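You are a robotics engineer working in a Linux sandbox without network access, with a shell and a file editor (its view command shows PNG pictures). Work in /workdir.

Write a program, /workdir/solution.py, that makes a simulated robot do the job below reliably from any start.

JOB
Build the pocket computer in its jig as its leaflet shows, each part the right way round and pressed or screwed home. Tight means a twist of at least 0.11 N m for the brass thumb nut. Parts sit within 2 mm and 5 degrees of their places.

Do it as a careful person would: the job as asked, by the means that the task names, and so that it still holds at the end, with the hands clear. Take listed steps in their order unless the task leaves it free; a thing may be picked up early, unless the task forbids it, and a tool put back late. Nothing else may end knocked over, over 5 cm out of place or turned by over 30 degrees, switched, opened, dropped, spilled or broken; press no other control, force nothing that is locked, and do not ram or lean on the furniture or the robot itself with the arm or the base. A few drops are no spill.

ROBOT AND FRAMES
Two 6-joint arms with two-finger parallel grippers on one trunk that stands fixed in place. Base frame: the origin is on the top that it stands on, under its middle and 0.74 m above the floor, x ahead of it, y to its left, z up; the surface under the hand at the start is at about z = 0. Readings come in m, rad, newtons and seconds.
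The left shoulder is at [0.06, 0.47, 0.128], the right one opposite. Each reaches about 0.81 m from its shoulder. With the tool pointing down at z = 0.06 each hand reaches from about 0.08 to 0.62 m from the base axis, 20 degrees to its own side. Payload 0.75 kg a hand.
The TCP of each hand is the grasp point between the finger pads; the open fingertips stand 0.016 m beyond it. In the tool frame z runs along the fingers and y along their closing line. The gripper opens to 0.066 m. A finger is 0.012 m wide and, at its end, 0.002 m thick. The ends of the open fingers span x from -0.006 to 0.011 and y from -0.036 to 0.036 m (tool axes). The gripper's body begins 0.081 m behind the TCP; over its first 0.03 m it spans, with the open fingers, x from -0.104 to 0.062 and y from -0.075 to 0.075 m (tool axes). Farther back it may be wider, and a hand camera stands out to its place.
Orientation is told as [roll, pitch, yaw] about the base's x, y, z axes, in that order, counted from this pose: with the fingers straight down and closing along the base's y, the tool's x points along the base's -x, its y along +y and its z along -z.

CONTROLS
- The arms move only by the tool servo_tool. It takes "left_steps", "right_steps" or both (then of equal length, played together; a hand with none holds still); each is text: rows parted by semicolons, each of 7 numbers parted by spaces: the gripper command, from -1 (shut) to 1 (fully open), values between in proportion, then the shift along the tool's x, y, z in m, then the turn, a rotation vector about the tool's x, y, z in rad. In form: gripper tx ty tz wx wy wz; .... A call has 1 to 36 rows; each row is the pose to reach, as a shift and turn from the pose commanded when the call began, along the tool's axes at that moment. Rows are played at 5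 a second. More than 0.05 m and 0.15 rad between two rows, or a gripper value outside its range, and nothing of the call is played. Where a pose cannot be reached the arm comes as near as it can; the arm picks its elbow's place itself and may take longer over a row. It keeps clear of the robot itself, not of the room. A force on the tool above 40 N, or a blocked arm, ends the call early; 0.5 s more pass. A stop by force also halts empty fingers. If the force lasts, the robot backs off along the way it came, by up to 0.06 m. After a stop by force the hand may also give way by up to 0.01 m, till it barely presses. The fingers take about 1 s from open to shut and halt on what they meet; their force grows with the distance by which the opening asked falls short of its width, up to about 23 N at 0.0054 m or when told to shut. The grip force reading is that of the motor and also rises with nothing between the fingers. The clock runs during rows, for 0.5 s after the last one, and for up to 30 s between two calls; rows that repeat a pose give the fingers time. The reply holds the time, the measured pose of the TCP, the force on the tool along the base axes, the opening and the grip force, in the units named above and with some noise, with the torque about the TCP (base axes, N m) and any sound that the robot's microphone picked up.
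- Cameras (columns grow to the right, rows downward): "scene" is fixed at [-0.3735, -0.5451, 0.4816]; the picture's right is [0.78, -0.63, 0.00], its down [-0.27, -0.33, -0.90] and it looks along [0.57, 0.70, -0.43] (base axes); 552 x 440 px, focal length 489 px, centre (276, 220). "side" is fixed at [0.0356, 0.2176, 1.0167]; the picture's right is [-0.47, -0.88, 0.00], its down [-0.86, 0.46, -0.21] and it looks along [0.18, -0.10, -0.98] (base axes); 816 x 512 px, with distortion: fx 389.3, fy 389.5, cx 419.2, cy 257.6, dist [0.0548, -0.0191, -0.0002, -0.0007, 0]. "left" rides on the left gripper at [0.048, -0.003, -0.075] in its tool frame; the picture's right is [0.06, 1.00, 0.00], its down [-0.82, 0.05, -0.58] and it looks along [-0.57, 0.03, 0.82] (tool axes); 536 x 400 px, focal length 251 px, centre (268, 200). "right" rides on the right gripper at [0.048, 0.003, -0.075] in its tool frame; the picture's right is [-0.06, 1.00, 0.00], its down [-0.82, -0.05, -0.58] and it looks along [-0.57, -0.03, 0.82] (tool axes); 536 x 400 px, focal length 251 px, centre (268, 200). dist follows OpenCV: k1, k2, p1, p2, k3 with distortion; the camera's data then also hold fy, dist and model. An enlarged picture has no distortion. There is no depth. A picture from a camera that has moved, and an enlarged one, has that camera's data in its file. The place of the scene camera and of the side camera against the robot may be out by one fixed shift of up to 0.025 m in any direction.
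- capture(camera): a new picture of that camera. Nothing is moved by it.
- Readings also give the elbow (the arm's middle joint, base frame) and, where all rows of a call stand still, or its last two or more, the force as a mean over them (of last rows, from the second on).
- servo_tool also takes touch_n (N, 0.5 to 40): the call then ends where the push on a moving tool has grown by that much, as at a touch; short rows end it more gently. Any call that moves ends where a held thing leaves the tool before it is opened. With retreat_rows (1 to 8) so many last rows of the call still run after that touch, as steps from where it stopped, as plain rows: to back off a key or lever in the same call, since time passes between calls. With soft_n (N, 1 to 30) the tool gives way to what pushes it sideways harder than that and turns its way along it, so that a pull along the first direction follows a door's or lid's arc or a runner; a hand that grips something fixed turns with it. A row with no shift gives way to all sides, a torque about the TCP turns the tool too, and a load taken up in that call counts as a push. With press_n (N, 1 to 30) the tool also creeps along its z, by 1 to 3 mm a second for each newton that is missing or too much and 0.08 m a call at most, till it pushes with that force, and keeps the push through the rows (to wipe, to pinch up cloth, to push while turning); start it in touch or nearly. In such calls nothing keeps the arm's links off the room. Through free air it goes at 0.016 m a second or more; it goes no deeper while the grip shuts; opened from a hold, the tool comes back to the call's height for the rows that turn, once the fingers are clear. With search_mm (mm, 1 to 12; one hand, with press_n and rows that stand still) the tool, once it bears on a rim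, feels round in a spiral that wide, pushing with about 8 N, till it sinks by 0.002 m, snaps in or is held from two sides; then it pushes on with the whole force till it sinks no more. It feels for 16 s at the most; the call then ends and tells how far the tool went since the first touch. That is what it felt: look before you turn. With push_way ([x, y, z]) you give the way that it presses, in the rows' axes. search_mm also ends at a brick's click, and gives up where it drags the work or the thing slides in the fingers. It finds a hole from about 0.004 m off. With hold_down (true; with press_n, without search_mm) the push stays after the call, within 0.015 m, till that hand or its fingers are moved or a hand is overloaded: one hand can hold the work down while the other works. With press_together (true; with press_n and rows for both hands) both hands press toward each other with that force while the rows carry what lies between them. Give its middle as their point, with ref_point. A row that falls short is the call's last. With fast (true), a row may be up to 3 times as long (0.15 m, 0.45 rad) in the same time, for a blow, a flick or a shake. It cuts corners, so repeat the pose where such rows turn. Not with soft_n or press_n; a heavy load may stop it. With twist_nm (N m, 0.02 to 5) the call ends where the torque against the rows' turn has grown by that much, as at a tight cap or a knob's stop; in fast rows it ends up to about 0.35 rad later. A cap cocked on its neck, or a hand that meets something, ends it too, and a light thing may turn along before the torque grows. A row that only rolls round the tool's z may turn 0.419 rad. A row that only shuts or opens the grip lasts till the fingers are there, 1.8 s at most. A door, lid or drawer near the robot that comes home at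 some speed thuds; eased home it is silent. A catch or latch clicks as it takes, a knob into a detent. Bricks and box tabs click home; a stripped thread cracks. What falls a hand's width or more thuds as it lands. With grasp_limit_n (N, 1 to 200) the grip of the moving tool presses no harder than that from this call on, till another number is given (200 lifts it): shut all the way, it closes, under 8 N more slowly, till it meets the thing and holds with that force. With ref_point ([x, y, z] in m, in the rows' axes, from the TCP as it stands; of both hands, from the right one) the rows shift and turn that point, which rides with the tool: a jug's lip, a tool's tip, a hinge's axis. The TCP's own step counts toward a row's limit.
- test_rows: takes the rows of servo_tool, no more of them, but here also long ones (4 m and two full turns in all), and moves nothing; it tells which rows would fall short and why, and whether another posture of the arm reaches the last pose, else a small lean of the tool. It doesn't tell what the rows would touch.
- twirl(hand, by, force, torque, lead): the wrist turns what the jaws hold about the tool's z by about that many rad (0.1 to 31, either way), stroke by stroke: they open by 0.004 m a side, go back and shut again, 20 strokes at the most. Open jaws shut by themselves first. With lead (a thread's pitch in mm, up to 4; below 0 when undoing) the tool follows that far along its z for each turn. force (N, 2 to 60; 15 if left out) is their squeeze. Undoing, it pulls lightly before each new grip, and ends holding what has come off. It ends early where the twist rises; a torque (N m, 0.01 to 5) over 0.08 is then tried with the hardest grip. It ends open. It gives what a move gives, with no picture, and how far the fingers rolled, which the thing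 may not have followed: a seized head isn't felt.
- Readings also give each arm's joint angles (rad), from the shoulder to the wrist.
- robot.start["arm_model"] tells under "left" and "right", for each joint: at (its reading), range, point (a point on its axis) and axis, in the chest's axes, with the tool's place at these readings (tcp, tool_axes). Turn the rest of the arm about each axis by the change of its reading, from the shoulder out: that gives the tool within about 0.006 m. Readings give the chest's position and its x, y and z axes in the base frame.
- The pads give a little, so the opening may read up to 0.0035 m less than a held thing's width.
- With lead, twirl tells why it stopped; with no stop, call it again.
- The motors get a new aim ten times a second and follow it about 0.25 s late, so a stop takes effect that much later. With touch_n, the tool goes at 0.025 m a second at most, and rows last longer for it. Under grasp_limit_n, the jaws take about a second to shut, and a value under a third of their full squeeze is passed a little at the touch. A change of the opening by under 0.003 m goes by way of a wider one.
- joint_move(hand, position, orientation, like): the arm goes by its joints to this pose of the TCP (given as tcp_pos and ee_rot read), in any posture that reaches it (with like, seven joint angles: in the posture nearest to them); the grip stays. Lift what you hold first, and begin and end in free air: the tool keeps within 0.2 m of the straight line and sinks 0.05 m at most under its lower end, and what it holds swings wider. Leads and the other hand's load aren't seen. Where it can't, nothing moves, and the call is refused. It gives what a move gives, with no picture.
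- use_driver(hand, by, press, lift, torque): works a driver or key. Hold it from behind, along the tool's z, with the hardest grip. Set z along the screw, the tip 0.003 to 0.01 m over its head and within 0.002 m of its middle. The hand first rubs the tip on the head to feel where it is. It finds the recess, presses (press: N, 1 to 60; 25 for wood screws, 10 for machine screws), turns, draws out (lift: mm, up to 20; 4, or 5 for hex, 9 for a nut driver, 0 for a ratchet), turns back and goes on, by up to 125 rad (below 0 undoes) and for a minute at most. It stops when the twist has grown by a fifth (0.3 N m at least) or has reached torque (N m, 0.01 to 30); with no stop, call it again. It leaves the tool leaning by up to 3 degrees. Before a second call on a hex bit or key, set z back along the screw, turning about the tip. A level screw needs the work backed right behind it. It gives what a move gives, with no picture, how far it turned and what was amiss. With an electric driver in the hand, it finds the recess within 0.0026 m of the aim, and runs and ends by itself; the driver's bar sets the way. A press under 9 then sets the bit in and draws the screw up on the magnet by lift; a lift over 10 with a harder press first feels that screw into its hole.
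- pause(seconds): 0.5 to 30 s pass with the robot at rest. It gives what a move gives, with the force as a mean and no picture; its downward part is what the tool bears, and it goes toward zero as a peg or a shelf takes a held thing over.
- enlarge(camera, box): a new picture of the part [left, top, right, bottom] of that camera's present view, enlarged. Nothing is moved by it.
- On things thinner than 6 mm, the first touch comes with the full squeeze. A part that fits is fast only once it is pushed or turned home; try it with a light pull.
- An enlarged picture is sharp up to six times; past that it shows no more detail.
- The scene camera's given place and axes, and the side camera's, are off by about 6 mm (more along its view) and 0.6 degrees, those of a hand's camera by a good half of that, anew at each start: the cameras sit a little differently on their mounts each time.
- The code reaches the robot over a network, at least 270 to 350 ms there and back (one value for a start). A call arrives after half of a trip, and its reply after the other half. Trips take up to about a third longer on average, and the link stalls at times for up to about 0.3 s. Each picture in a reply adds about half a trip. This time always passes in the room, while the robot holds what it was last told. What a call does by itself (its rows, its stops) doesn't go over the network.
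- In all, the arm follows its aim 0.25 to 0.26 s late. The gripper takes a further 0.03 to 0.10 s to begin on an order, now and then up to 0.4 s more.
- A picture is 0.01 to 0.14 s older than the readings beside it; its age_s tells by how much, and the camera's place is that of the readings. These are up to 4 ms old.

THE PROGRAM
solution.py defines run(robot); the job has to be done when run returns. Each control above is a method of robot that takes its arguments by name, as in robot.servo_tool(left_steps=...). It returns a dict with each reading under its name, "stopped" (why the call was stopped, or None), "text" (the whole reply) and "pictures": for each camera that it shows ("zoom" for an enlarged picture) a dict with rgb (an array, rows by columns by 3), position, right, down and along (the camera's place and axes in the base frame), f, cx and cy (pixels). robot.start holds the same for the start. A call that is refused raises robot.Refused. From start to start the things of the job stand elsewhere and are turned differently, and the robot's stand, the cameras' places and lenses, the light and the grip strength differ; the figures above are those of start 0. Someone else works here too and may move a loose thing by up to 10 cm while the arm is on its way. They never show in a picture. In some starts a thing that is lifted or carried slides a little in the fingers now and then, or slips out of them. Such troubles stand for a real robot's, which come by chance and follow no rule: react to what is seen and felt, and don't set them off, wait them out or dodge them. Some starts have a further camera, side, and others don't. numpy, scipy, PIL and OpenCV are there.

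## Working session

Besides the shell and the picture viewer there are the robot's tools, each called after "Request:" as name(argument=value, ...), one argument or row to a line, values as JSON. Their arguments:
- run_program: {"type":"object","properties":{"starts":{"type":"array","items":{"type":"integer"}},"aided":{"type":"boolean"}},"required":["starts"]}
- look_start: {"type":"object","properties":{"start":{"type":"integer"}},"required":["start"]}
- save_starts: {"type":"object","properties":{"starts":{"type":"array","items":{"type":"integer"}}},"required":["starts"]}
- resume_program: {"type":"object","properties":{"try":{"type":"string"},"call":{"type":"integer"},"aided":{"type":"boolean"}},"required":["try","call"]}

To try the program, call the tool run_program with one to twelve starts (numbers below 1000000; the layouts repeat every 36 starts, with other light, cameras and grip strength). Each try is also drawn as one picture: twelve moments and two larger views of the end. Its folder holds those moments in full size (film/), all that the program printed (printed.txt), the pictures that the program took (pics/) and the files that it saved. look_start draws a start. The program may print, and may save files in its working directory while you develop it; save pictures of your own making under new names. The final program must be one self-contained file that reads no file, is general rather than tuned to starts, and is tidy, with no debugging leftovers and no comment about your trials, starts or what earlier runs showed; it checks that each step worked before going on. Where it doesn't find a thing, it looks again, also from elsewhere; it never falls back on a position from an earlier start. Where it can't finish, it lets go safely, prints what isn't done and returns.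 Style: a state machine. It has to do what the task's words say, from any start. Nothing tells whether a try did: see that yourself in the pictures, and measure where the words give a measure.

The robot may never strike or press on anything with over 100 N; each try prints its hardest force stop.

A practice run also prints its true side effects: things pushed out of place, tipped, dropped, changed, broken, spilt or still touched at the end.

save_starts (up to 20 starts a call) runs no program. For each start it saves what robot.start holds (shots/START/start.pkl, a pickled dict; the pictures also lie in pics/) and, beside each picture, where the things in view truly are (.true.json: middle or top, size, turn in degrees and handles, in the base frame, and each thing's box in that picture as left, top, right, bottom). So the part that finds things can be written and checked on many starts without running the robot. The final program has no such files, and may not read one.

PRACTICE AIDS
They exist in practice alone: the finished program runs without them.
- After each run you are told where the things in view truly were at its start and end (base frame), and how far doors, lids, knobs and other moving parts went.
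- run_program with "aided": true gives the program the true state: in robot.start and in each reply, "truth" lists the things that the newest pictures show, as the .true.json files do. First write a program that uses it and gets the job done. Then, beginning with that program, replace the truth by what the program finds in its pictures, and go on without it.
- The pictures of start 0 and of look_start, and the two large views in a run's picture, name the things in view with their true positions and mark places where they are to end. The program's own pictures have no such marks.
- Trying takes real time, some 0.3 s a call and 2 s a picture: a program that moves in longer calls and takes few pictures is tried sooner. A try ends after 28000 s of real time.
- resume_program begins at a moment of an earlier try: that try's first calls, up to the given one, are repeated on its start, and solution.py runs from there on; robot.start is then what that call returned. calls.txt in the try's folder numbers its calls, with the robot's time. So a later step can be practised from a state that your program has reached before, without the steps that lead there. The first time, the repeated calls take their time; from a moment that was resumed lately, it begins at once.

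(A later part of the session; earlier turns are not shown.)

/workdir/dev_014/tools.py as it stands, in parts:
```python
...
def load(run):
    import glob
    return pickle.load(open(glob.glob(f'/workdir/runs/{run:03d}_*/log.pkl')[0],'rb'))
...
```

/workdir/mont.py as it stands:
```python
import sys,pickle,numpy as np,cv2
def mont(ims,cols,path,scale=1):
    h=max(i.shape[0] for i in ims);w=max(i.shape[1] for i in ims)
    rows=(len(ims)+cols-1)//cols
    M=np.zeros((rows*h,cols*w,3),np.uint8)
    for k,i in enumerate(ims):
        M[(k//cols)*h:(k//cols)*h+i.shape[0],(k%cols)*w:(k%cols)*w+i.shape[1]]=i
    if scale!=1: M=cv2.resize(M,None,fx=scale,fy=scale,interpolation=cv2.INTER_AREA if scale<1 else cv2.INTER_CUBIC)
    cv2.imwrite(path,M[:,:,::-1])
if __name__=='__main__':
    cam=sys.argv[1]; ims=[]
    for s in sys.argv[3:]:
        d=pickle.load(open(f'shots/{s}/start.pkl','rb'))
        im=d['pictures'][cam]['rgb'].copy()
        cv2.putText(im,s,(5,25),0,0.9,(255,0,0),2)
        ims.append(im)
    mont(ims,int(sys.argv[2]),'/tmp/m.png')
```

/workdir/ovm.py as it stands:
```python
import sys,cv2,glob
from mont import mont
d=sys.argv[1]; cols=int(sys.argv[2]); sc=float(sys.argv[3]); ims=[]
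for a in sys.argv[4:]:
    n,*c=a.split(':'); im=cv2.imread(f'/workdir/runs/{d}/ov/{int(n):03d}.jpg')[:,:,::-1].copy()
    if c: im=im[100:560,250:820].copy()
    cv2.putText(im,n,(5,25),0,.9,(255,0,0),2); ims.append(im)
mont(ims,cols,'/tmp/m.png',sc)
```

```bash
cd /workdir; grep -A1 "light\|tight" runs/016_start13/out.txt | grep truth | cut -c1-200 | sed -n '1,200p' | awk '{print $1,$0}' | cut -c1-10,30-200 | head -5; python - <<'E'
import pickle,numpy as np
L=pickle.load(open('/workdir/runs/016_start13/log.pkl','rb'))
print(L[670][2].keys() if len(L)>670 else len(L))
for i,c in enumerate(L[:250]):
    T=c[2].get('truth')
    if T and c[0]=='servo_tool':
        if isinstance(T,dict): T=T.get('things',T)
        n=[(t['centre'][2],t['yaw']) for t in T if 'nut' in t['name'] and t['centre'][2]>.03]
        h='left' if 'left_steps' in c[1] else 'right'
        if (30<i<86 or 130<i): print(i+635,h[0],c[2][h+'_joint angles'][6],c[2][h+'_moment'][2],n,end=' | ')
print([t for t in T if 'nut' in t['name']])
E
```

```text
#649 #649  [0.245, 0.062, 0.037], [0.032, 0.043], 70.0, 0), ('humb nut', [0.305, -0.126, 0.006], [0.0, 0.011], 33.0, 0)] 
#661 #661  [0.245, 0.063, 0.037], [0.032, 0.043], 67.0, 0), ('humb nut', [0.305, -0.126, 0.006], [0.0, 0.011], 33.0, 0)] 
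#671 #671  [0.245, 0.062, 0.037], [0.032, 0.043], 63.0, 0), ('humb nut', [0.305, -0.126, 0.006], [0.0, 0.011], 33.0, 0)] 
#672 #672  [0.245, 0.062, 0.037], [0.032, 0.043], 63.0, 0), ('humb nut', [0.305, -0.126, 0.006], [0.0, 0.011], 33.0, 0)] 
#673 #673  [0.245, 0.062, 0.037], [0.032, 0.043], 63.0, 0), ('humb nut', [0.305, -0.126, 0.006], [0.0, 0.011], 33.0, 0)] 
dict_keys(['stopped', 'text', 'taken', 'truth', 'pictures'])
666 l -1.759 0.01 [(0.037, 63.0)] | 667 l -1.759 0.01 [(0.037, 63.0)] | 668 l -1.758 -0.09 [(0.037, 63.0)] | 669 l 2.69 -0.12 [(0.037, 63.0)] | 670 l 2.697 0.07 [(0.037, 63.0)] | 671 l 2.697 0.07 [(0.037, 63.0)] | 672 l 2.691 0.16 [(0.037, 63.0)] | 673 l 2.679 0.12 [(0.037, 63.0)] | 674 l 2.665 0.14 [(0.037, 63.0)] | 675 l 2.651 0.2 [(0.037, 62.0)] | 676 l 2.615 0.23 [(0.037, 62.0)] | 677 l 2.515 0.17 [(0.037, 57.0)] | 678 l 2.314 0.2 [(0.037, 57.0)] | 679 l 1.908 0.1 [(0.037, 57.0)] | 680 l 1.906 0.0 [(0.037, 57.0)] | 681 l 1.906 0.02 [(0.037, 57.0)] | 682 l 2.693 -0.11 [(0.037, 57.0)] | 683 l 2.7 -0.04 [(0.037, 57.0)] | 684 l 2.693 0.04 [(0.037, 57.0)] | 685 l 2.69 0.09 [(0.037, 57.0)] | 686 l 2.669 0.06 [(0.037, 57.0)] | 687 l 2.669 0.12 [(0.037, 57.0)] | 688 l 2.644 0.06 [(0.037, 57.0)] | 689 l 2.602 0.09 [(0.037, 57.0)] | 690 l 2.512 0.26 [(0.037, 57.0)] | 691 l 2.311 0.12 [(0.037, 56.0)] | 692 l 1.906 0.08 [(0.037, 56.0)] | 693 l 1.904 0.03 [(0.037, 56.0)] | 694 l 1.904 -0.04 [(0.037, 56.0)] | 695 l 1.906 -0.1 [(0.037, 56.0)] | 696 l 2.693 -0.1 [(0.037, 56.0)] | 697 l 2.698 0.03 [(0.037, 56.0)] | 698 l 2.693 0.05 [(0.037, 56.0)] | 699 l 2.693 0.12 [(0.037, 56.0)] | 700 l 2.676 0.08 [(0.037, 56.0)] | 701 l 2.667 0.12 [(0.037, 56.0)] | 702 l 2.649 0.17 [(0.037, 56.0)] | 703 l 2.609 0.2 [(0.037, 56.0)] | 704 l 2.508 0.15 [(0.037, 56.0)] | 705 l 2.309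 0.2 [(0.037, 53.0)] | 706 l 1.911 0.17 [(0.037, 53.0)] | 707 l 1.909 0.05 [(0.037, 53.0)] | 708 l 1.909 0.05 [(0.037, 53.0)] | 709 l 2.69 -0.16 [(0.037, 53.0)] | 710 l 2.691 -0.13 [(0.037, 53.0)] | 711 l 2.691 -0.02 [(0.037, 53.0)] | 712 l 2.69 0.15 [(0.037, 53.0)] | 713 l 2.681 0.15 [(0.037, 53.0)] | 714 l 2.672 0.15 [(0.037, 53.0)] | 715 l 2.655 0.17 [(0.037, 53.0)] | 716 l 2.606 0.13 [(0.037, 53.0)] | 717 l 2.513 0.21 [(0.037, 53.0)] | 718 l 2.314 0.23 [(0.037, 45.0)] | 719 l 1.913 0.31 [(0.037, 33.0)] | 720 l 1.911 -0.01 [(0.037, 33.0)] | 766 r 2.735 0.04 [(0.037, 33.0), (0.042, -71.0)] | 768 r 2.737 -0.02 [(0.037, 33.0), (0.042, -71.0)] | 769 r 2.737 0.0 [(0.037, 33.0), (0.042, -71.0)] | 770 r 2.737 -0.01 [(0.037, 33.0), (0.042, -71.0)] | 771 r -2.691 -0.1 [(0.037, 33.0), (0.042, -71.0)] | 772 r -2.693 -0.11 [(0.037, 33.0), (0.042, -71.0)] | 773 r -0.005 0.14 [(0.037, 33.0), (0.042, 135.0)] | 774 r 2.69 0.13 [(0.037, 33.0), (0.042, -19.0)] | 775 r 2.69 0.05 [(0.037, 33.0), (0.042, -19.0)] | 776 r 2.69 0.09 [(0.037, 33.0), (0.042, -19.0)] | 777 r 2.69 0.01 [(0.037, 33.0), (0.042, -19.0)] | 778 r -2.688 -0.14 [(0.037, 33.0), (0.042, -19.0)] | 779 r -2.688 -0.11 [(0.037, 33.0), (0.042, -19.0)] | 780 r -0.009 0.14 [(0.037, 33.0), (0.041, -173.0)] | 781 r 2.695 0.21 [(0.037, 33.0), (0.041, 32.0)] | 782 r 2.695 0.02 [(0.037, 33.0), (0.041, 32.0)] | 783 r 2.695 0.03 [(0.037, 33.0), (0.041, 32.0)] | 784 r 2.695 0.03 [(0.037, 33.0), (0.041, 32.0)] | 785 r 2.695 0.02 [(0.037, 33.0), (0.041, 32.0)] | 786 r -2.697 -0.09 [(0.037, 33.0), (0.041, 32.0)] | 787 r -2.697 0.09 [(0.037, 33.0), (0.041, 32.0)] | 788 r -2.697 0.08 [(0.037, 33.0), (0.041, 32.0)] | 789 r -2.695 0.08 [(0.037, 33.0), (0.041, 32.0)] | 790 r -0.009 0.15 [(0.037, 33.0), (0.041, -123.0)] | 791 r 2.693 0.15 [(0.037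, 33.0), (0.04, 82.0)] | 792 r 2.693 0.01 [(0.037, 33.0), (0.04, 82.0)] | 793 r 2.693 0.01 [(0.037, 33.0), (0.04, 82.0)] | 794 r 2.69 -0.01 [(0.037, 33.0), (0.04, 82.0)] | 795 r -2.697 -0.06 [(0.037, 33.0), (0.04, 82.0)] | 796 r -2.698 0.03 [(0.037, 33.0), (0.04, 82.0)] | 797 r -2.697 0.02 [(0.037, 33.0), (0.04, 82.0)] | 798 r -2.698 0.01 [(0.037, 33.0), (0.04, 82.0)] | 799 r -0.007 0.1 [(0.037, 33.0), (0.04, -69.0)] | 800 r 2.697 0.02 [(0.037, 34.0), (0.04, 137.0)] | 801 r 2.697 -0.01 [(0.037, 34.0), (0.04, 137.0)] | 802 r 2.697 0.05 [(0.037, 34.0), (0.04, 137.0)] | 803 r 2.691 -0.03 [(0.037, 34.0), (0.04, 137.0)] | 804 r 2.691 0.01 [(0.037, 34.0), (0.04, 137.0)] | 805 r -2.691 -0.13 [(0.037, 34.0), (0.04, 137.0)] | 806 r -2.691 0.1 [(0.037, 34.0), (0.04, 137.0)] | 807 r -2.691 0.02 [(0.037, 34.0), (0.04, 137.0)] | 808 r -2.691 0.03 [(0.037, 34.0), (0.04, 137.0)] | 809 r -2.691 0.07 [(0.037, 34.0), (0.04, 137.0)] | 810 r -2.691 -0.03 [(0.037, 34.0), (0.04, 137.0)] | 811 r -0.01 0.19 [(0.037, 33.0), (0.039, 0.0)] | 812 r 2.69 0.1 [(0.037, 33.0), (0.039, -154.0)] | 813 r 2.69 0.05 [(0.037, 33.0), (0.039, -155.0)] | 814 r 2.691 -0.01 [(0.037, 33.0), (0.039, -155.0)] | 815 r 2.69 0.01 [(0.037, 33.0), (0.039, -155.0)] | 816 r -2.698 -0.1 [(0.037, 33.0), (0.039, -155.0)] | 817 r -2.698 0.07 [(0.037, 33.0), (0.039, -155.0)] | 818 r -0.014 0.15 [(0.037, 33.0), (0.039, 50.0)] | 819 r 2.691 0.17 [(0.037, 33.0), (0.038, -108.0)] | 820 r 2.691 0.03 [(0.037, 33.0), (0.038, -108.0)] | 821 r 2.691 0.07 [(0.037, 33.0), (0.038, -108.0)] | 822 r 2.695 -0.02 [(0.037, 33.0), (0.038, -108.0)] | 823 r 2.695 0.03 [(0.037, 33.0), (0.038, -108.0)] | 824 r 2.69 0.0 [(0.037, 33.0), (0.038, -108.0)] | 825 r 2.69 -0.01 [(0.037, 33.0), (0.038, -108.0)] | 826 r -2.691 -0.07 [(0.037, 33.0), (0.038, -108.0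)] | 827 r -2.698 -0.11 [(0.037, 33.0), (0.038, -108.0)] | 828 r -0.009 0.13 [(0.037, 33.0), (0.038, 97.0)] | 829 r 2.691 0.15 [(0.037, 33.0), (0.037, -58.0)] | 830 r 2.691 0.09 [(0.037, 33.0), (0.037, -58.0)] | 831 r 2.691 0.03 [(0.037, 33.0), (0.037, -58.0)] | 832 r 2.686 0.02 [(0.037, 33.0), (0.037, -58.0)] | 833 r 2.686 -0.03 [(0.037, 33.0), (0.037, -58.0)] | 834 r -2.69 -0.1 [(0.037, 33.0), (0.037, -58.0)] | 835 r -2.693 -0.07 [(0.037, 33.0), (0.037, -58.0)] | 836 r -0.014 0.18 [(0.037, 33.0), (0.037, -72.0)] | 837 r 1.583 -0.05 [(0.037, 33.0), (0.037, -75.0)] | 838 r 1.573 0.04 [(0.037, 33.0), (0.037, -75.0)] | 839 r 1.573 0.01 [(0.037, 33.0), (0.037, -75.0)] | 841 r 1.574 0.08 [(0.037, 33.0), (0.037, -75.0)] | 842 r 1.574 0.05 [(0.037, 33.0), (0.037, -75.0)] | 843 r 1.567 -0.03 [(0.037, 33.0), (0.037, -75.0)] | 844 r 1.576 0.06 [(0.037, 33.0), (0.037, -75.0)] | 845 r 1.573 -0.01 [(0.037, 33.0), (0.037, -75.0)] | 846 r 1.566 -0.03 [(0.037, 33.0), (0.037, -75.0)] | 847 r -2.686 -0.12 [(0.037, 33.0), (0.037, -75.0)] | 848 r -2.686 -0.03 [(0.037, 33.0), (0.037, -75.0)] | 849 r -2.683 0.07 [(0.037, 33.0), (0.037, -75.0)] | 850 r -2.683 -0.02 [(0.037, 33.0), (0.037, -75.0)] | 851 r -0.01 0.13 [(0.037, 33.0), (0.037, -77.0)] | 852 r 2.693 0.13 [(0.037, 33.0), (0.037, -77.0)] | 853 r 2.693 0.12 [(0.037, 33.0), (0.037, -77.0)] | 854 r 2.693 -0.01 [(0.037, 33.0), (0.037, -77.0)] | 855 r 2.704 -0.04 [(0.037, 33.0), (0.037, -77.0)] | 856 r -2.695 -0.09 [(0.037, 33.0), (0.037, -77.0)] | 857 r -2.684 -0.06 [(0.037, 33.0), (0.037, -77.0)] | 858 r -2.684 -0.05 [(0.037, 33.0), (0.037, -77.0)] | 859 r -2.684 -0.03 [(0.037, 33.0), (0.037, -77.0)] | 860 r -2.686 -0.05 [(0.037, 33.0), (0.037, -77.0)] | 861 r -2.686 -0.04 [(0.037, 33.0), (0.037, -77.0)] | 862 r -2.683 0.08 [(0.037, 33.0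), (0.037, -77.0)] | 863 r -2.672 0.16 [(0.037, 33.0), (0.037, -77.0)] | 864 r -2.66 0.15 [(0.037, 33.0), (0.037, -77.0)] | 865 r -2.649 0.16 [(0.037, 33.0), (0.037, -77.0)] | 866 r -2.63 0.15 [(0.037, 33.0), (0.037, -77.0)] | 867 r -2.611 0.16 [(0.037, 33.0), (0.037, -78.0)] | 868 r -2.583 0.12 [(0.037, 33.0), (0.037, -79.0)] | 869 r -2.55 0.18 [(0.037, 33.0), (0.037, -81.0)] | 870 r -2.513 0.17 [(0.037, 33.0), (0.037, -82.0)] | 871 r -2.464 0.16 [(0.037, 33.0), (0.037, -84.0)] | 872 r -2.409 0.2 [(0.037, 33.0), (0.037, -87.0)] | 873 r -2.313 0.22 [(0.037, 33.0), (0.037, -92.0)] | 874 r -2.211 0.2 [(0.037, 33.0), (0.037, -96.0)] | 875 r -2.016 0.35 [(0.037, 33.0), (0.037, -105.0)] | 876 r -1.709 0.23 [(0.037, 33.0), (0.037, -105.0)] | 877 r -1.22 0.36 [(0.037, 33.0), (0.037, -106.0)] | 878 r -0.71 0.17 [(0.037, 33.0), (0.037, -106.0)] | 879 r 0.291 0.29 [(0.037, 33.0), (0.037, -107.0)] | 880 r 0.291 0.02 [(0.037, 33.0), (0.037, -107.0)] | 881 r 0.291 0.01 [(0.037, 33.0), (0.037, -107.0)] | 882 r 0.291 -0.01 [(0.037, 33.0), (0.037, -107.0)] | 883 r 0.291 -0.01 [(0.037, 33.0), (0.037, -107.0)] | [{'name': 'brass thumb nut', 'centre': [0.245, 0.062, 0.037], 'size': [0.015, 0.015, 0.011], 'yaw': 33.0, 'tilt': 0, 'foot_top_z': [0.032, 0.043]}, {'name': 'brass thumb nut', 'centre': [0.245, -0.048, 0.037], 'size': [0.015, 0.015, 0.011], 'yaw': -107.0, 'tilt': 0, 'foot_top_z': [0.032, 0.043]}]
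```

```bash
cd /workdir; sed -n '130,151p;795,933p' /tmp/s.txt | grep -v " jig \| truth" | cut -c1-170
```

```text
#972 held screen unit [0.91 s0.85 n374 l0.96 v0.59 f1.0] [0.90 s0.84 n374 l0.96 v0.59 f1.0] [-0.01 -0.12  0.1  -0.11  0.37  0.17]  o074
#972 misfit [-0.37 -0.26  6.94  0.13 -0.39 -0.06] 
#973 push 4 [ 0.38 -0.93 -2.91  0.33 -0.05 -0.1 ] F[ 0. -1.  2.] Mz 0.13 w54.6 
#974 push 4 [ 0.27 -0.75 -1.51  0.22 -0.15  0.03] F[-2.  2.  4.] Mz -0.02 w54.6 
#975 push 4 [-0.55 -0.25 -0.93  0.05 -0.21  0.04] F[-2.  4.  5.] Mz 0.01 w54.6 
#976 push 7 [-0.74 -0.26  0.68  0.16 -0.16 -0.07] F[-2.  4.  7.] Mz 0.06 w54.6 
#977 push 4 [-0.84 -0.25  0.66  0.16 -0.05 -0.08] F[-4.  7.  5.] Mz 0.03 w54.6 
#978 push 7 [-0.94 -0.24  0.76  0.16  0.01 -0.09] F[-3.  5.  7.] Mz 0.04 w54.6 
#979 held screen unit [0.90 s0.85 n362 l0.95 v0.60 f1.0] [0.89 s0.82 n365 l0.96 v0.59 f1.0] [-0.08 -0.12  0.18 -0.16  0.83  0.21]  o076
#979 misfit [-0.31  0.04 -1.59 -0.32  0.44  0.17] 
#980 HEARD pop 
#980 push 7 [-1.22 -0.48  1.47  0.2   0.53 -0.06] F[ 2. -4. 12.] Mz 0.2 w54.6 
#981 push 10 [-1.05 -0.53  1.38 -0.16 -0.03 -0.01] F[ 3. -7. 15.] Mz 0.01 w54.6 
#982 push 14 [-0.94 -0.55  1.39 -0.17 -0.15 -0.12] F[ 0. -2. 16.] Mz -0.07 w54.6 
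#983 push 18 [-0.94 -0.54  1.49 -0.11 -0.1  -0.12] F[-0.  0. 17.] Mz -0.05 w54.6 
#984 push 23 [-1.03 -0.53  1.59 -0.05  0.02 -0.13] F[-2.  4. 22.] Mz -0.04 w54.6 
#985 push 28 [-1.02 -0.54  1.7   0.07  0.01 -0.13] F[ 1. -1. 29.] Mz -0.16 w54.6 
#985 PECK failed [ 0. -1.] 
#1428 push 4 [ 0.73  0.29 -2.16  0.09  0.24  0.09] F[ 0. -0.  6.] Mz 0.0 w54.6 
#1429 push 7 [ 0.42  0.09 -1.86 -0.02  0.13  0.16] F[ 2. -4. 12.] Mz -0.12 w54.6 
#1430 held screen unit [0.90 s0.84 n366 l0.96 v0.58 f1.0] [0.90 s0.84 n365 l0.96 v0.58 f1.0] [-0.17 -0.12  0.22 -0.1   0.75  0.02]  o286
#1430 misfit [-1.25  1.16  1.5   0.01  0.55 -0.14] 
#1431 push 7 [-1.25 -1.66  0.84  0.2   0.35  0.18] F[-2.  4.  6.] Mz -0.09 w54.6 
#1432 push 7 [-1.36 -1.45  0.91  0.08  0.41  0.17] F[-0. -2.  9.] Mz -0.02 w54.6 
#1433 push 10 [-1.47 -1.36  1.12  0.02  0.29  0.13] F[ 1. -3. 14.] Mz -0.06 w54.6 
#1434 push 14 [-1.36 -1.36  1.22  0.08  0.35  0.24] F[-2. -0. 15.] Mz 0.06 w54.6 
#1435 push 18 [-1.36 -1.36  1.32  0.09  0.35  0.24] F[ 0. -2. 21.] Mz -0.05 w54.6 
#1436 push 23 [-1.36 -1.36  1.32  0.09  0.35  0.24] F[-4.  6. 22.] Mz -0.07 w54.6 
#1437 push 28 [-1.46 -1.16  1.62  0.09  0.35  0.24] F[-3.  3. 28.] Mz -0.01 w54.6 
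#1437 PECK failed [0. 0.] 
#1440 held screen unit [0.90 s0.84 n372 l0.96 v0.58 f1.0] [0.90 s0.84 n372 l0.96 v0.58 f1.0] [-0.16 -0.09  0.13  0.04  0.71  0.07]  o288
#1440 misfit [-0.55  1.12  3.71  0.53 -0.14  0.06] 
#1442 held screen unit [0.90 s0.84 n376 l0.96 v0.58 f1.0] [0.90 s0.84 n373 l0.96 v0.58 f1.0] [-0.1  -0.08  0.09  0.11  0.72  0.09]  o290
#1442 misfit [-1.18 -0.34  6.14  0.04  0.14 -0.2 ] 
#1444 held screen unit [0.89 s0.83 n377 l0.96 v0.58 f1.0] [0.91 s0.86 n376 l0.96 v0.58 f1.0] [-0.08 -0.03 -0.01  0.27  0.64  0.07]  o292
#1444 misfit [ 0.86 -0.24  6.56  0.31 -0.78 -0.1 ] 
#1445 push 4 [ 1.08 -2.27 -2.17  0.15  0.64  0.07] F[-5. 10. -0.] Mz -0.1 w54.6 
#1446 push 4 [ 0.47 -1.58 -0.58  0.03  0.51 -0.15] F[-3.  5.  4.] Mz -0.03 w54.6 
#1447 push 4 [ 0.15 -1.08 -0.41 -0.2   0.47 -0.03] F[-3.  5.  6.] Mz 0.04 w54.6 
#1448 push 7 [-1.33 -0.63  0.86 -0.03  0.07  0.06] F[-1.  0. 10.] Mz 0.09 w54.6 
#1449 HEARD snap 
#1449 push 4 [-1.46 -0.9   1.21 -0.32  0.24 -0.01] F[-1.  2.  4.] Mz -0.05 w54.6 
#1453 STATE State.PRESS screen unit 
#1455 press miss [ -0.04   2.23 -39.28  -0.38  -0.36  -0.04] 
#1457 press miss [ 1.24  0.36 -0.37 -0.09 -0.34 -0.23] 
#1459 press miss [ 0.18  1.29 -0.29 -0.4  -0.67 -0.07] 
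#1461 press miss [-1.71  0.56 -2.83 -0.07 -0.86  0.1 ] 
#1463 press miss [-0.72 -0.34 -0.21  0.23 -0.51  0.04] 
#1464 push 4 [-0.18 -1.91 -1.2   0.46  0.42 -0.04] F[-2.  4.  1.] Mz -0.06 w49.6 
#1465 push 4 [-0.82 -1.4  -0.76  0.05  0.42 -0.15] F[-4.  8.  7.] Mz -0.01 w49.3 
#1466 push 7 [-0.8  -1.31 -0.83  0.28  0.43 -0.04] F[-4.  6. 11.] Mz 0.19 w49.3 
#1467 push 7 [-0.8  -1.21 -0.83  0.28  0.43 -0.04] F[-3.  3. 11.] Mz 0.15 w49.3 
#1468 push 10 [-0.81 -1.21 -0.74  0.23  0.44  0.08] F[-2.  1. 13.] Mz 0.17 w49.3 
#1469 push 14 [-0.82 -1.29 -0.66  0.18  0.55  0.07] F[-4.  4. 15.] Mz -0.1 w49.3 
#1470 push 18 [-0.81 -1.29 -0.56  0.18  0.55  0.13] F[-3.  3. 19.] Mz 0.19 w49.3 
#1471 push 23 [-0.82 -1.2  -0.47  0.06  0.44  0.14] F[-1. -1. 26.] Mz 0.14 w49.3 
#1472 push 28 [-0.83 -1.18 -0.29 -0.05  0.51  0.25] F[ 0. -4. 32.] Mz 0.21 w49.0 
#1477 press miss [  0.58  -0.84 -38.69   0.21  -0.08   0.02] 
#1479 press miss [ 2.67 -1.64  0.1   0.06 -0.13 -0.14] 
#1481 press miss [ 2.81 -1.32  3.41  0.15  0.29  0.11] 
#1483 press miss [ 1.24 -0.61  0.78  0.12  0.14  0.11] 
#1485 press miss [ 0.15 -0.6   0.4   0.03 -0.44  0.1 ] 
#1486 push 4 [-0.66 -1.51 -1.87  0.    0.04  0.08] F[-1.  2.  2.] Mz -0.1 w49.6 
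#1487 push 4 [-0.89 -1.39 -0.83 -0.28  0.16  0.02] F[-4.  7.  6.] Mz -0.08 w49.3 
#1488 push 4 [-0.95 -1.11 -0.97  0.12  0.1   0.13] F[-4.  5.  9.] Mz 0.2 w49.0 
#1489 push 7 [-0.98 -1.37 -0.83 -0.16  0.34  0.17] F[-3.  4.  9.] Mz -0.1 w49.3 
#1490 push 7 [-0.97 -1.19 -0.9   0.02  0.23  0.3 ] F[-2.  1. 13.] Mz 0.21 w49.3 
#1491 push 10 [-0.97 -1.28 -0.81  0.02  0.34  0.29] F[-4.  6. 13.] Mz -0.1 w49.3 
#1492 push 14 [-0.97 -1.27 -0.82  0.02  0.46  0.39] F[-3.  2. 16.] Mz 0.04 w49.3 
#1493 push 18 [-1.07 -1.16 -0.73  0.02  0.51  0.27] F[-2.  0. 21.] Mz -0.14 w49.3 
#1494 push 23 [-1.07 -1.06 -0.63  0.02  0.51  0.27] F[-3.  4. 24.] Mz 0.03 w49.0 
#1495 push 28 [-1.07 -1.16 -0.53  0.02  0.51  0.27] F[-5.  6. 26.] Mz -0.02 w49.3 
#1498 STATE State.INSPECT screen unit 
#1499 INSPECT screen unit [0.95 s0.95 n297 l0.96 v0.68 f1.0] [-0.09  0.67 -1.42  0.21 -0.16 -0.26] 1  o305
#1499 STATE State.NEXT_PART screen unit 
#1499 STATE State.PLAN keyboard unit 
#1499 plan right 0 0.00 False [ 384.4  -219.25   -2.32] [202.45   0.85  27.1 ] 
#1502 base middle frame [0.00 s0.96 n472 l0.00 v0.00 f0.0] [-0.14  0.01 -0.    0.   -0.    0.  ]  o307
#1502 STATE State.TAKE keyboard unit 
#1504 follow keyboard unit [0.91 s0.87 n427 l0.96 v0.58 f1.0] [-9.84 -1.68  1.4   0.86  0.9  -0.  ]  o308
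#1506 follow keyboard unit [0.91 s0.86 n871 l0.96 v0.60 f1.0] [ 0.26  0.01  0.09 -0.1  -0.35  0.07]  o309
#1508 follow keyboard unit [0.91 s0.86 n1030 l0.96 v0.52 f1.0] [ 0.3  -0.4   0.13 -0.07 -0.12  0.02]  o310
#1508 take miss [-1.37 -0.55 -2.08  0.06 -0.    0.16] 
#1510 follow keyboard unit [0.90 s0.84 n1041 l0.96 v0.53 f1.0] [-0.12  0.08 -0.04  0.02  0.01 -0.02]  o311
#1510 take miss [-0.45 -0.72  0.16  0.25  0.11 -0.26] 
#1511 closed 54.60 
#1512 gripped keyboard unit [0.90 s0.84 n1001 l0.97 v0.53 f1.0] [ 0.27 -1.01  0.07 -0.16 -0.09  0.11]  o312
#1512 STATE State.INSERT keyboard unit 
#1513 SETBACK stopped in row 7 (right hand): the held thing left the tool; the commanded pose is now the measured one 
#1513 STATE State.RECOVER keyboard unit 
#1519 STATE State.FIND keyboard unit 
#1521 discover keyboard unit [0.96 s0.96 n508 l0.96 v1.00 f1.0] [ 384.11 -219.41   -1.63]  o313
#1521 STATE State.PLAN keyboard unit 
#1521 plan right 0 0.00 False [ 384.11 -219.41   -1.63] [202.47   0.99  27.1 ] 
#1523 base middle frame [0.00 s0.97 n487 l0.00 v0.00 f0.0] [-0.07  0.02 -0.    0.   -0.    0.01]  o315
#1523 STATE State.TAKE keyboard unit 
#1525 follow keyboard unit [0.90 s0.83 n415 l0.97 v0.68 f1.0] [ 1.48 -0.72  0.38  0.28  0.75  0.05]  o316
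#1527 follow keyboard unit [0.92 s0.86 n884 l0.98 v0.59 f1.0] [ 0.   -0.01  0.36  0.46 -0.05  0.05]  o317
#1529 follow keyboard unit [0.92 s0.87 n1042 l0.98 v0.48 f1.0] [-0.05 -0.04  0.14  0.02 -0.05  0.05]  o318
#1529 take miss [-3.52 -0.27  1.09  0.16 -0.14  0.1 ] 
#1531 follow keyboard unit [0.92 s0.86 n1053 l0.98 v0.52 f1.0] [ 0.08  0.01 -0.02 -0.04 -0.01 -0.02]  o319
#1531 take miss [-0.54 -0.72  0.71  0.53  0.31 -0.26] 
#1532 closed 54.60 
#1533 gripped keyboard unit [0.91 s0.85 n1036 l0.98 v0.53 f1.0] [ 0.1  -1.07 -0.1  -0.04  0.01 -0.  ]  o320
#1533 STATE State.INSERT keyboard unit 
#1536 held keyboard unit [0.91 s0.85 n1044 l0.98 v0.53 f1.0] [0.91 s0.85 n1049 l0.98 v0.53 f1.0] [ 0.03 -0.03 -0.04 -0.04 -0.04 -0.02]  o321
#1536 misfit [ 2.27 -3.5  32.93 -0.15 -0.21 -0.04] 
#1538 held keyboard unit [0.91 s0.84 n1034 l0.98 v0.53 f1.0] [0.91 s0.85 n1037 l0.98 v0.53 f1.0] [ 0.04 -0.04 -0.06 -0.08 -0.09 -0.01]  o323
#1538 misfit [ 1.49 -3.19 10.24 -0.08  0.18  0.1 ] 
#1540 held keyboard unit [0.91 s0.84 n1050 l0.97 v0.53 f1.0] [0.91 s0.84 n1046 l0.98 v0.53 f1.0] [ 0.03 -0.04 -0.05 -0.07 -0.05 -0.01]  o325
#1540 misfit [ 2.36 -1.64  7.08  0.21 -0.45  0.04] 
#1542 held keyboard unit [0.91 s0.84 n1047 l0.98 v0.53 f1.0] [0.91 s0.84 n1047 l0.98 v0.53 f1.0] [ 0.04 -0.03 -0.06 -0.05 -0.07 -0.01]  o327
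#1542 misfit [-0.16  0.84  7.2   0.33  0.38  0.11] 
#1543 push 4 [ 0.53  0.28 -4.69 -0.08  0.14 -0.01] F[-0.  0.  2.] Mz -0.04 w54.6 
#1544 push 4 [ 0.74 -0.2  -3.1   0.09  0.14 -0.02] F[-1. -0.  3.] Mz -0.06 w54.6 
#1545 push 4 [ 0.72 -0.16 -1.9  -0.09  0.03 -0.07] F[-2. -5.  4.] Mz -0.02 w54.6 
#1546 push 4 [ 0.82 -0.15 -1.5  -0.09  0.03 -0.06] F[-2. -5.  3.] Mz 0.03 w54.6 
#1547 HEARD snap 
#1547 push 7 [ 1.01 -0.11 -0.09 -0.21 -0.03 -0.06] F[-0.  0.  9.] Mz 0.05 w54.6 
#1551 STATE State.PRESS keyboard unit 
#1551 STATE State.INSPECT keyboard unit 
#1552 INSPECT keyboard unit [0.92 s0.87 n645 l0.98 v0.66 f1.0] [-0.09 -0.21 -0.1   0.85  0.27  0.1 ] 0  o330
#1552 STATE State.NEXT_PART keyboard unit 
#1552 STATE State.FINISH None 
#1553 END cpu 71.67 
```

```bash
cd /workdir; python - <<'E'
import pickle,numpy as np
L=pickle.load(open('/workdir/runs/016_start13/log.pkl','rb'))
for i,c in enumerate(L):
    if 'heard' in c[2]: print(i+635,c[2]['heard'])
for i in (887,902,917,919,920,926,978,979,980,985,1446,1447,1448,1449,1450,1453,1499,1546,1547,1552):
    T=L[i-635][2].get('truth')
    if isinstance(T,dict): T=T.get('things',T)
    print(i,[(t['name'][-9:-3],*[round(v*1e3) for v in t['centre']],[round(v*1e3) for v in t['foot_top_z']],t['yaw'],t['tilt']) for t in T if t['centre'][2]>.012 and 'leaf' not in t['name']])
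E
python ovm.py 016_start13 2 1 52 53 76 305
```

```text
980 pop
1449 snap
1547 snap
887 [('ain bo', 275, 0, 18, [13, 22], -90.0, 0), ('d spea', 272, -29, 21, [15, 27], -98.0, 0), ('dle fr', 245, 0, 20, [9, 32], -90.0, 0), ('heat s', 273, 26, 22, [17, 27], -89.0, 0), ('hium c', 212, 28, 20, [11, 29], -90.0, 1), ('hium c', 212, -28, 20, [11, 30], -91.0, 1), ('thumb ', 245, 62, 37, [32, 43], 33.0, 0), ('thumb ', 245, -48, 37, [32, 43], -107.0, 0), ('ack sh', 245, 0, 23, [5, 41], -90.0, 0)]
902 [('ain bo', 275, 0, 18, [13, 22], -90.0, 0), ('d spea', 272, -29, 21, [15, 27], -98.0, 0), ('dle fr', 245, 0, 20, [9, 32], -90.0, 0), ('heat s', 273, 26, 22, [17, 27], -89.0, 0), ('hium c', 212, 28, 20, [11, 29], -90.0, 1), ('hium c', 212, -28, 20, [11, 30], -91.0, 1), ('thumb ', 245, 62, 37, [32, 43], 33.0, 0), ('thumb ', 245, -48, 37, [32, 43], -107.0, 0), ('reen u', 282, 1, 41, [35, 47], -91.0, 0), ('ack sh', 245, 0, 23, [5, 41], -90.0, 0)]
917 [('ain bo', 275, 1, 18, [13, 22], -90.0, 0), ('d spea', 273, -29, 21, [15, 27], -98.0, 0), ('dle fr', 245, 1, 20, [9, 32], -90.0, 0), ('heat s', 273, 26, 22, [17, 27], -89.0, 0), ('hium c', 212, 28, 20, [11, 29], -90.0, 1), ('hium c', 212, -28, 20, [11, 30], -90.0, 1), ('thumb ', 245, 62, 37, [32, 43], 33.0, 0), ('thumb ', 245, -48, 37, [32, 43], -107.0, 0), ('reen u', 281, 1, 34, [28, 40], -91.0, 0), ('ack sh', 245, 0, 23, [5, 41], -90.0, 0)]
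919 [('ain bo', 276, 1, 18, [13, 22], -90.0, 0), ('d spea', 273, -29, 21, [15, 27], -98.0, 0), ('dle fr', 245, 1, 20, [9, 32], -90.0, 0), ('heat s', 273, 26, 22, [17, 27], -89.0, 0), ('hium c', 212, 28, 20, [11, 29], -90.0, 1), ('hium c', 212, -28, 20, [11, 30], -90.0, 1), ('thumb ', 245, 62, 37, [32, 43], 33.0, 0), ('thumb ', 245, -48, 37, [32, 43], -107.0, 0), ('reen u', 281, 1, 34, [28, 40], -91.0, 0), ('ack sh', 245, 0, 23, [5, 41], -90.0, 0)]
920 [('ain bo', 276, 1, 18, [13, 22], -90.0, 0), ('d spea', 273, -29, 21, [15, 27], -98.0, 0), ('dle fr', 245, 1, 20, [9, 32], -90.0, 0), ('heat s', 273, 26, 22, [17, 27], -89.0, 0), ('hium c', 212, 28, 20, [11, 29], -90.0, 1), ('hium c', 212, -28, 20, [11, 30], -90.0, 1), ('thumb ', 245, 62, 37, [32, 43], 33.0, 0), ('thumb ', 245, -48, 37, [32, 43], -107.0, 0), ('reen u', 281, 1, 34, [28, 40], -91.0, 0), ('ack sh', 245, 0, 23, [5, 41], -90.0, 0)]
926 [('ain bo', 276, 1, 17, [13, 22], -90.0, 0), ('d spea', 273, -29, 21, [15, 27], -98.0, 0), ('dle fr', 245, 1, 20, [9, 32], -90.0, 0), ('heat s', 273, 26, 22, [17, 27], -89.0, 0), ('hium c', 212, 28, 20, [11, 29], -90.0, 1), ('hium c', 212, -28, 20, [11, 30], -90.0, 1), ('thumb ', 245, 62, 37, [32, 43], 33.0, 0), ('thumb ', 245, -48, 37, [32, 43], -107.0, 0), ('reen u', 281, 1, 34, [28, 40], -90.0, 0), ('ack sh', 245, 0, 23, [5, 41], -90.0, 0)]
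978 [('ain bo', 276, 1, 18, [13, 22], -90.0, 0), ('d spea', 273, -29, 21, [15, 27], -98.0, 0), ('dle fr', 245, 1, 20, [9, 32], -90.0, 0), ('heat s', 273, 26, 22, [17, 27], -89.0, 0), ('hium c', 212, 29, 20, [11, 29], -90.0, 0), ('hium c', 212, -27, 20, [11, 30], -90.0, 1), ('thumb ', 245, 63, 37, [32, 43], 34.0, 0), ('thumb ', 245, -47, 37, [32, 43], -107.0, 0), ('reen u', 281, 1, 35, [28, 42], -90.0, 1), ('ack sh', 245, 1, 23, [5, 41], -90.0, 0)]
979 [('ain bo', 276, 1, 18, [13, 22], -90.0, 0), ('d spea', 273, -29, 21, [15, 27], -98.0, 0), ('dle fr', 245, 1, 20, [9, 32], -90.0, 0), ('heat s', 273, 26, 22, [17, 27], -89.0, 0), ('hium c', 212, 29, 20, [11, 29], -90.0, 0), ('hium c', 212, -27, 20, [11, 30], -90.0, 1), ('thumb ', 245, 63, 37, [32, 43], 34.0, 0), ('thumb ', 245, -47, 37, [32, 43], -107.0, 0), ('reen u', 281, 1, 34, [28, 40], -90.0, 0), ('ack sh', 245, 1, 23, [5, 41], -90.0, 0)]
980 [('ain bo', 276, 1, 18, [13, 22], -90.0, 0), ('d spea', 273, -29, 21, [15, 27], -98.0, 0), ('dle fr', 245, 1, 20, [9, 32], -90.0, 0), ('heat s', 273, 26, 22, [17, 27], -89.0, 0), ('hium c', 212, 29, 20, [11, 29], -90.0, 0), ('hium c', 212, -27, 20, [11, 30], -90.0, 1), ('thumb ', 245, 63, 37, [32, 43], 34.0, 0), ('thumb ', 245, -47, 37, [32, 43], -107.0, 0), ('reen u', 281, 1, 34, [28, 40], -90.0, 0), ('ack sh', 245, 1, 23, [5, 41], -90.0, 0)]
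985 [('ain bo', 275, 1, 17, [13, 22], -90.0, 0), ('d spea', 273, -29, 21, [15, 27], -98.0, 0), ('dle fr', 245, 1, 20, [9, 32], -90.0, 0), ('heat s', 273, 26, 22, [17, 27], -89.0, 0), ('hium c', 212, 29, 20, [11, 29], -90.0, 0), ('hium c', 212, -27, 20, [11, 30], -90.0, 1), ('thumb ', 245, 63, 37, [32, 43], 34.0, 0), ('thumb ', 245, -47, 37, [32, 43], -107.0, 0), ('reen u', 281, 1, 34, [28, 40], -90.0, 0), ('ack sh', 245, 1, 23, [5, 41], -90.0, 0)]
1446 [('ain bo', 276, 1, 18, [13, 22], -90.0, 0), ('d spea', 273, -29, 21, [15, 27], -98.0, 0), ('dle fr', 246, 1, 20, [9, 32], -90.0, 0), ('heat s', 273, 26, 22, [17, 27], -89.0, 0), ('hium c', 212, 29, 20, [11, 29], -90.0, 0), ('hium c', 213, -27, 20, [11, 30], -90.0, 1), ('thumb ', 245, 63, 37, [32, 43], 34.0, 0), ('thumb ', 246, -47, 37, [32, 43], -106.0, 0), ('reen u', 281, 3, 36, [28, 44], -90.0, 1), ('ack sh', 245, 1, 23, [5, 41], -90.0, 0)]
1447 [('ain bo', 276, 1, 18, [13, 22], -90.0, 0), ('d spea', 273, -29, 21, [15, 27], -98.0, 0), ('dle fr', 246, 1, 20, [9, 32], -90.0, 0), ('heat s', 273, 26, 22, [17, 27], -89.0, 0), ('hium c', 212, 29, 20, [11, 29], -90.0, 0), ('hium c', 213, -27, 20, [11, 30], -90.0, 1), ('thumb ', 245, 63, 37, [32, 43], 34.0, 0), ('thumb ', 246, -47, 37, [32, 43], -106.0, 0), ('reen u', 282, 3, 36, [28, 44], -90.0, 2), ('ack sh', 246, 1, 23, [5, 41], -90.0, 0)]
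1448 [('ain bo', 276, 1, 18, [13, 22], -90.0, 0), ('d spea', 273, -29, 21, [15, 27], -98.0, 0), ('dle fr', 246, 1, 20, [9, 32], -90.0, 0), ('heat s', 273, 26, 22, [17, 27], -89.0, 0), ('hium c', 212, 29, 20, [11, 29], -90.0, 0), ('hium c', 213, -27, 20, [11, 30], -90.0, 1), ('thumb ', 245, 63, 37, [32, 43], 34.0, 0), ('thumb ', 246, -47, 37, [32, 43], -106.0, 0), ('reen u', 282, 1, 35, [28, 41], -90.0, 1), ('ack sh', 245, 1, 23, [5, 41], -90.0, 0)]
1449 [('ain bo', 276, 1, 18, [13, 22], -90.0, 0), ('d spea', 273, -29, 21, [15, 27], -98.0, 0), ('dle fr', 246, 1, 20, [9, 32], -90.0, 0), ('heat s', 273, 26, 22, [17, 27], -89.0, 0), ('hium c', 212, 29, 20, [11, 29], -90.0, 0), ('hium c', 213, -27, 20, [11, 30], -90.0, 1), ('thumb ', 245, 63, 37, [32, 43], 34.0, 0), ('thumb ', 246, -47, 37, [32, 43], -106.0, 0), ('reen u', 282, 1, 34, [28, 40], -90.0, 0), ('ack sh', 246, 1, 23, [5, 41], -90.0, 0)]
1450 [('ain bo', 276, 1, 18, [13, 22], -90.0, 0), ('d spea', 273, -29, 21, [15, 27], -98.0, 0), ('dle fr', 246, 1, 20, [9, 32], -90.0, 0), ('heat s', 273, 26, 22, [17, 27], -89.0, 0), ('hium c', 212, 29, 20, [11, 29], -90.0, 0), ('hium c', 213, -27, 20, [11, 30], -90.0, 1), ('thumb ', 245, 63, 37, [32, 43], 34.0, 0), ('thumb ', 246, -47, 37, [32, 43], -106.0, 0), ('reen u', 282, 1, 34, [28, 40], -90.0, 0), ('ack sh', 246, 1, 23, [5, 41], -90.0, 0)]
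1453 [('ain bo', 276, 1, 18, [13, 22], -90.0, 0), ('d spea', 273, -29, 21, [15, 27], -98.0, 0), ('dle fr', 246, 1, 20, [9, 32], -90.0, 0), ('heat s', 273, 26, 22, [17, 27], -89.0, 0), ('hium c', 212, 29, 20, [11, 29], -90.0, 0), ('hium c', 213, -27, 20, [11, 30], -90.0, 1), ('thumb ', 245, 63, 37, [32, 43], 34.0, 0), ('thumb ', 246, -47, 37, [32, 43], -106.0, 0), ('reen u', 282, 1, 34, [28, 40], -90.0, 0), ('ack sh', 245, 1, 23, [5, 41], -90.0, 0)]
1499 [('ain bo', 276, 1, 18, [13, 22], -90.0, 0), ('d spea', 273, -29, 21, [15, 27], -98.0, 0), ('dle fr', 246, 1, 20, [9, 32], -90.0, 0), ('heat s', 273, 26, 22, [17, 27], -89.0, 0), ('hium c', 212, 28, 20, [11, 29], -90.0, 0), ('hium c', 213, -28, 20, [11, 30], -90.0, 1), ('thumb ', 245, 62, 37, [32, 43], 34.0, 0), ('thumb ', 246, -48, 37, [32, 43], -106.0, 0), ('reen u', 282, 1, 34, [28, 40], -90.0, 0), ('ack sh', 245, 0, 23, [5, 41], -90.0, 0)]
1546 [('ain bo', 276, 1, 18, [13, 22], -90.0, 0), ('d spea', 273, -29, 21, [15, 27], -98.0, 0), ('dle fr', 246, 1, 20, [9, 32], -90.0, 0), ('heat s', 273, 26, 22, [17, 27], -89.0, 0), ('hium c', 212, 28, 20, [11, 29], -90.0, 0), ('hium c', 212, -28, 20, [11, 30], -90.0, 1), ('thumb ', 245, 62, 37, [32, 43], 34.0, 0), ('thumb ', 245, -48, 37, [32, 43], -106.0, 0), ('reen u', 282, 0, 34, [28, 40], -90.0, 0), ('oard u', 209, 0, 35, [28, 43], -90.0, 1), ('ack sh', 245, 0, 23, [5, 41], -90.0, 0)]
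1547 [('ain bo', 276, 1, 18, [13, 22], -90.0, 0), ('d spea', 273, -29, 21, [15, 27], -98.0, 0), ('dle fr', 246, 1, 20, [9, 32], -90.0, 0), ('heat s', 273, 26, 22, [17, 27], -89.0, 0), ('hium c', 212, 28, 20, [11, 29], -90.0, 0), ('hium c', 212, -28, 20, [11, 30], -90.0, 1), ('thumb ', 245, 62, 37, [32, 43], 34.0, 0), ('thumb ', 245, -48, 37, [32, 43], -106.0, 0), ('reen u', 282, 0, 34, [28, 40], -90.0, 0), ('oard u', 209, 1, 34, [28, 41], -90.0, 0), ('ack sh', 245, 0, 23, [5, 41], -90.0, 0)]
1552 [('ain bo', 276, 1, 18, [13, 22], -90.0, 0), ('d spea', 273, -29, 21, [15, 27], -98.0, 0), ('dle fr', 246, 1, 20, [9, 32], -90.0, 0), ('heat s', 273, 26, 22, [17, 27], -89.0, 0), ('hium c', 212, 28, 20, [11, 29], -90.0, 0), ('hium c', 212, -28, 20, [11, 30], -90.0, 1), ('thumb ', 245, 62, 37, [32, 43], 34.0, 0), ('thumb ', 245, -48, 37, [32, 43], -106.0, 0), ('reen u', 282, 0, 34, [28, 40], -90.0, 0), ('oard u', 209, 1, 34, [28, 41], -90.0, 0), ('ack sh', 245, 0, 23, [5, 41], -90.0, 0)]
```

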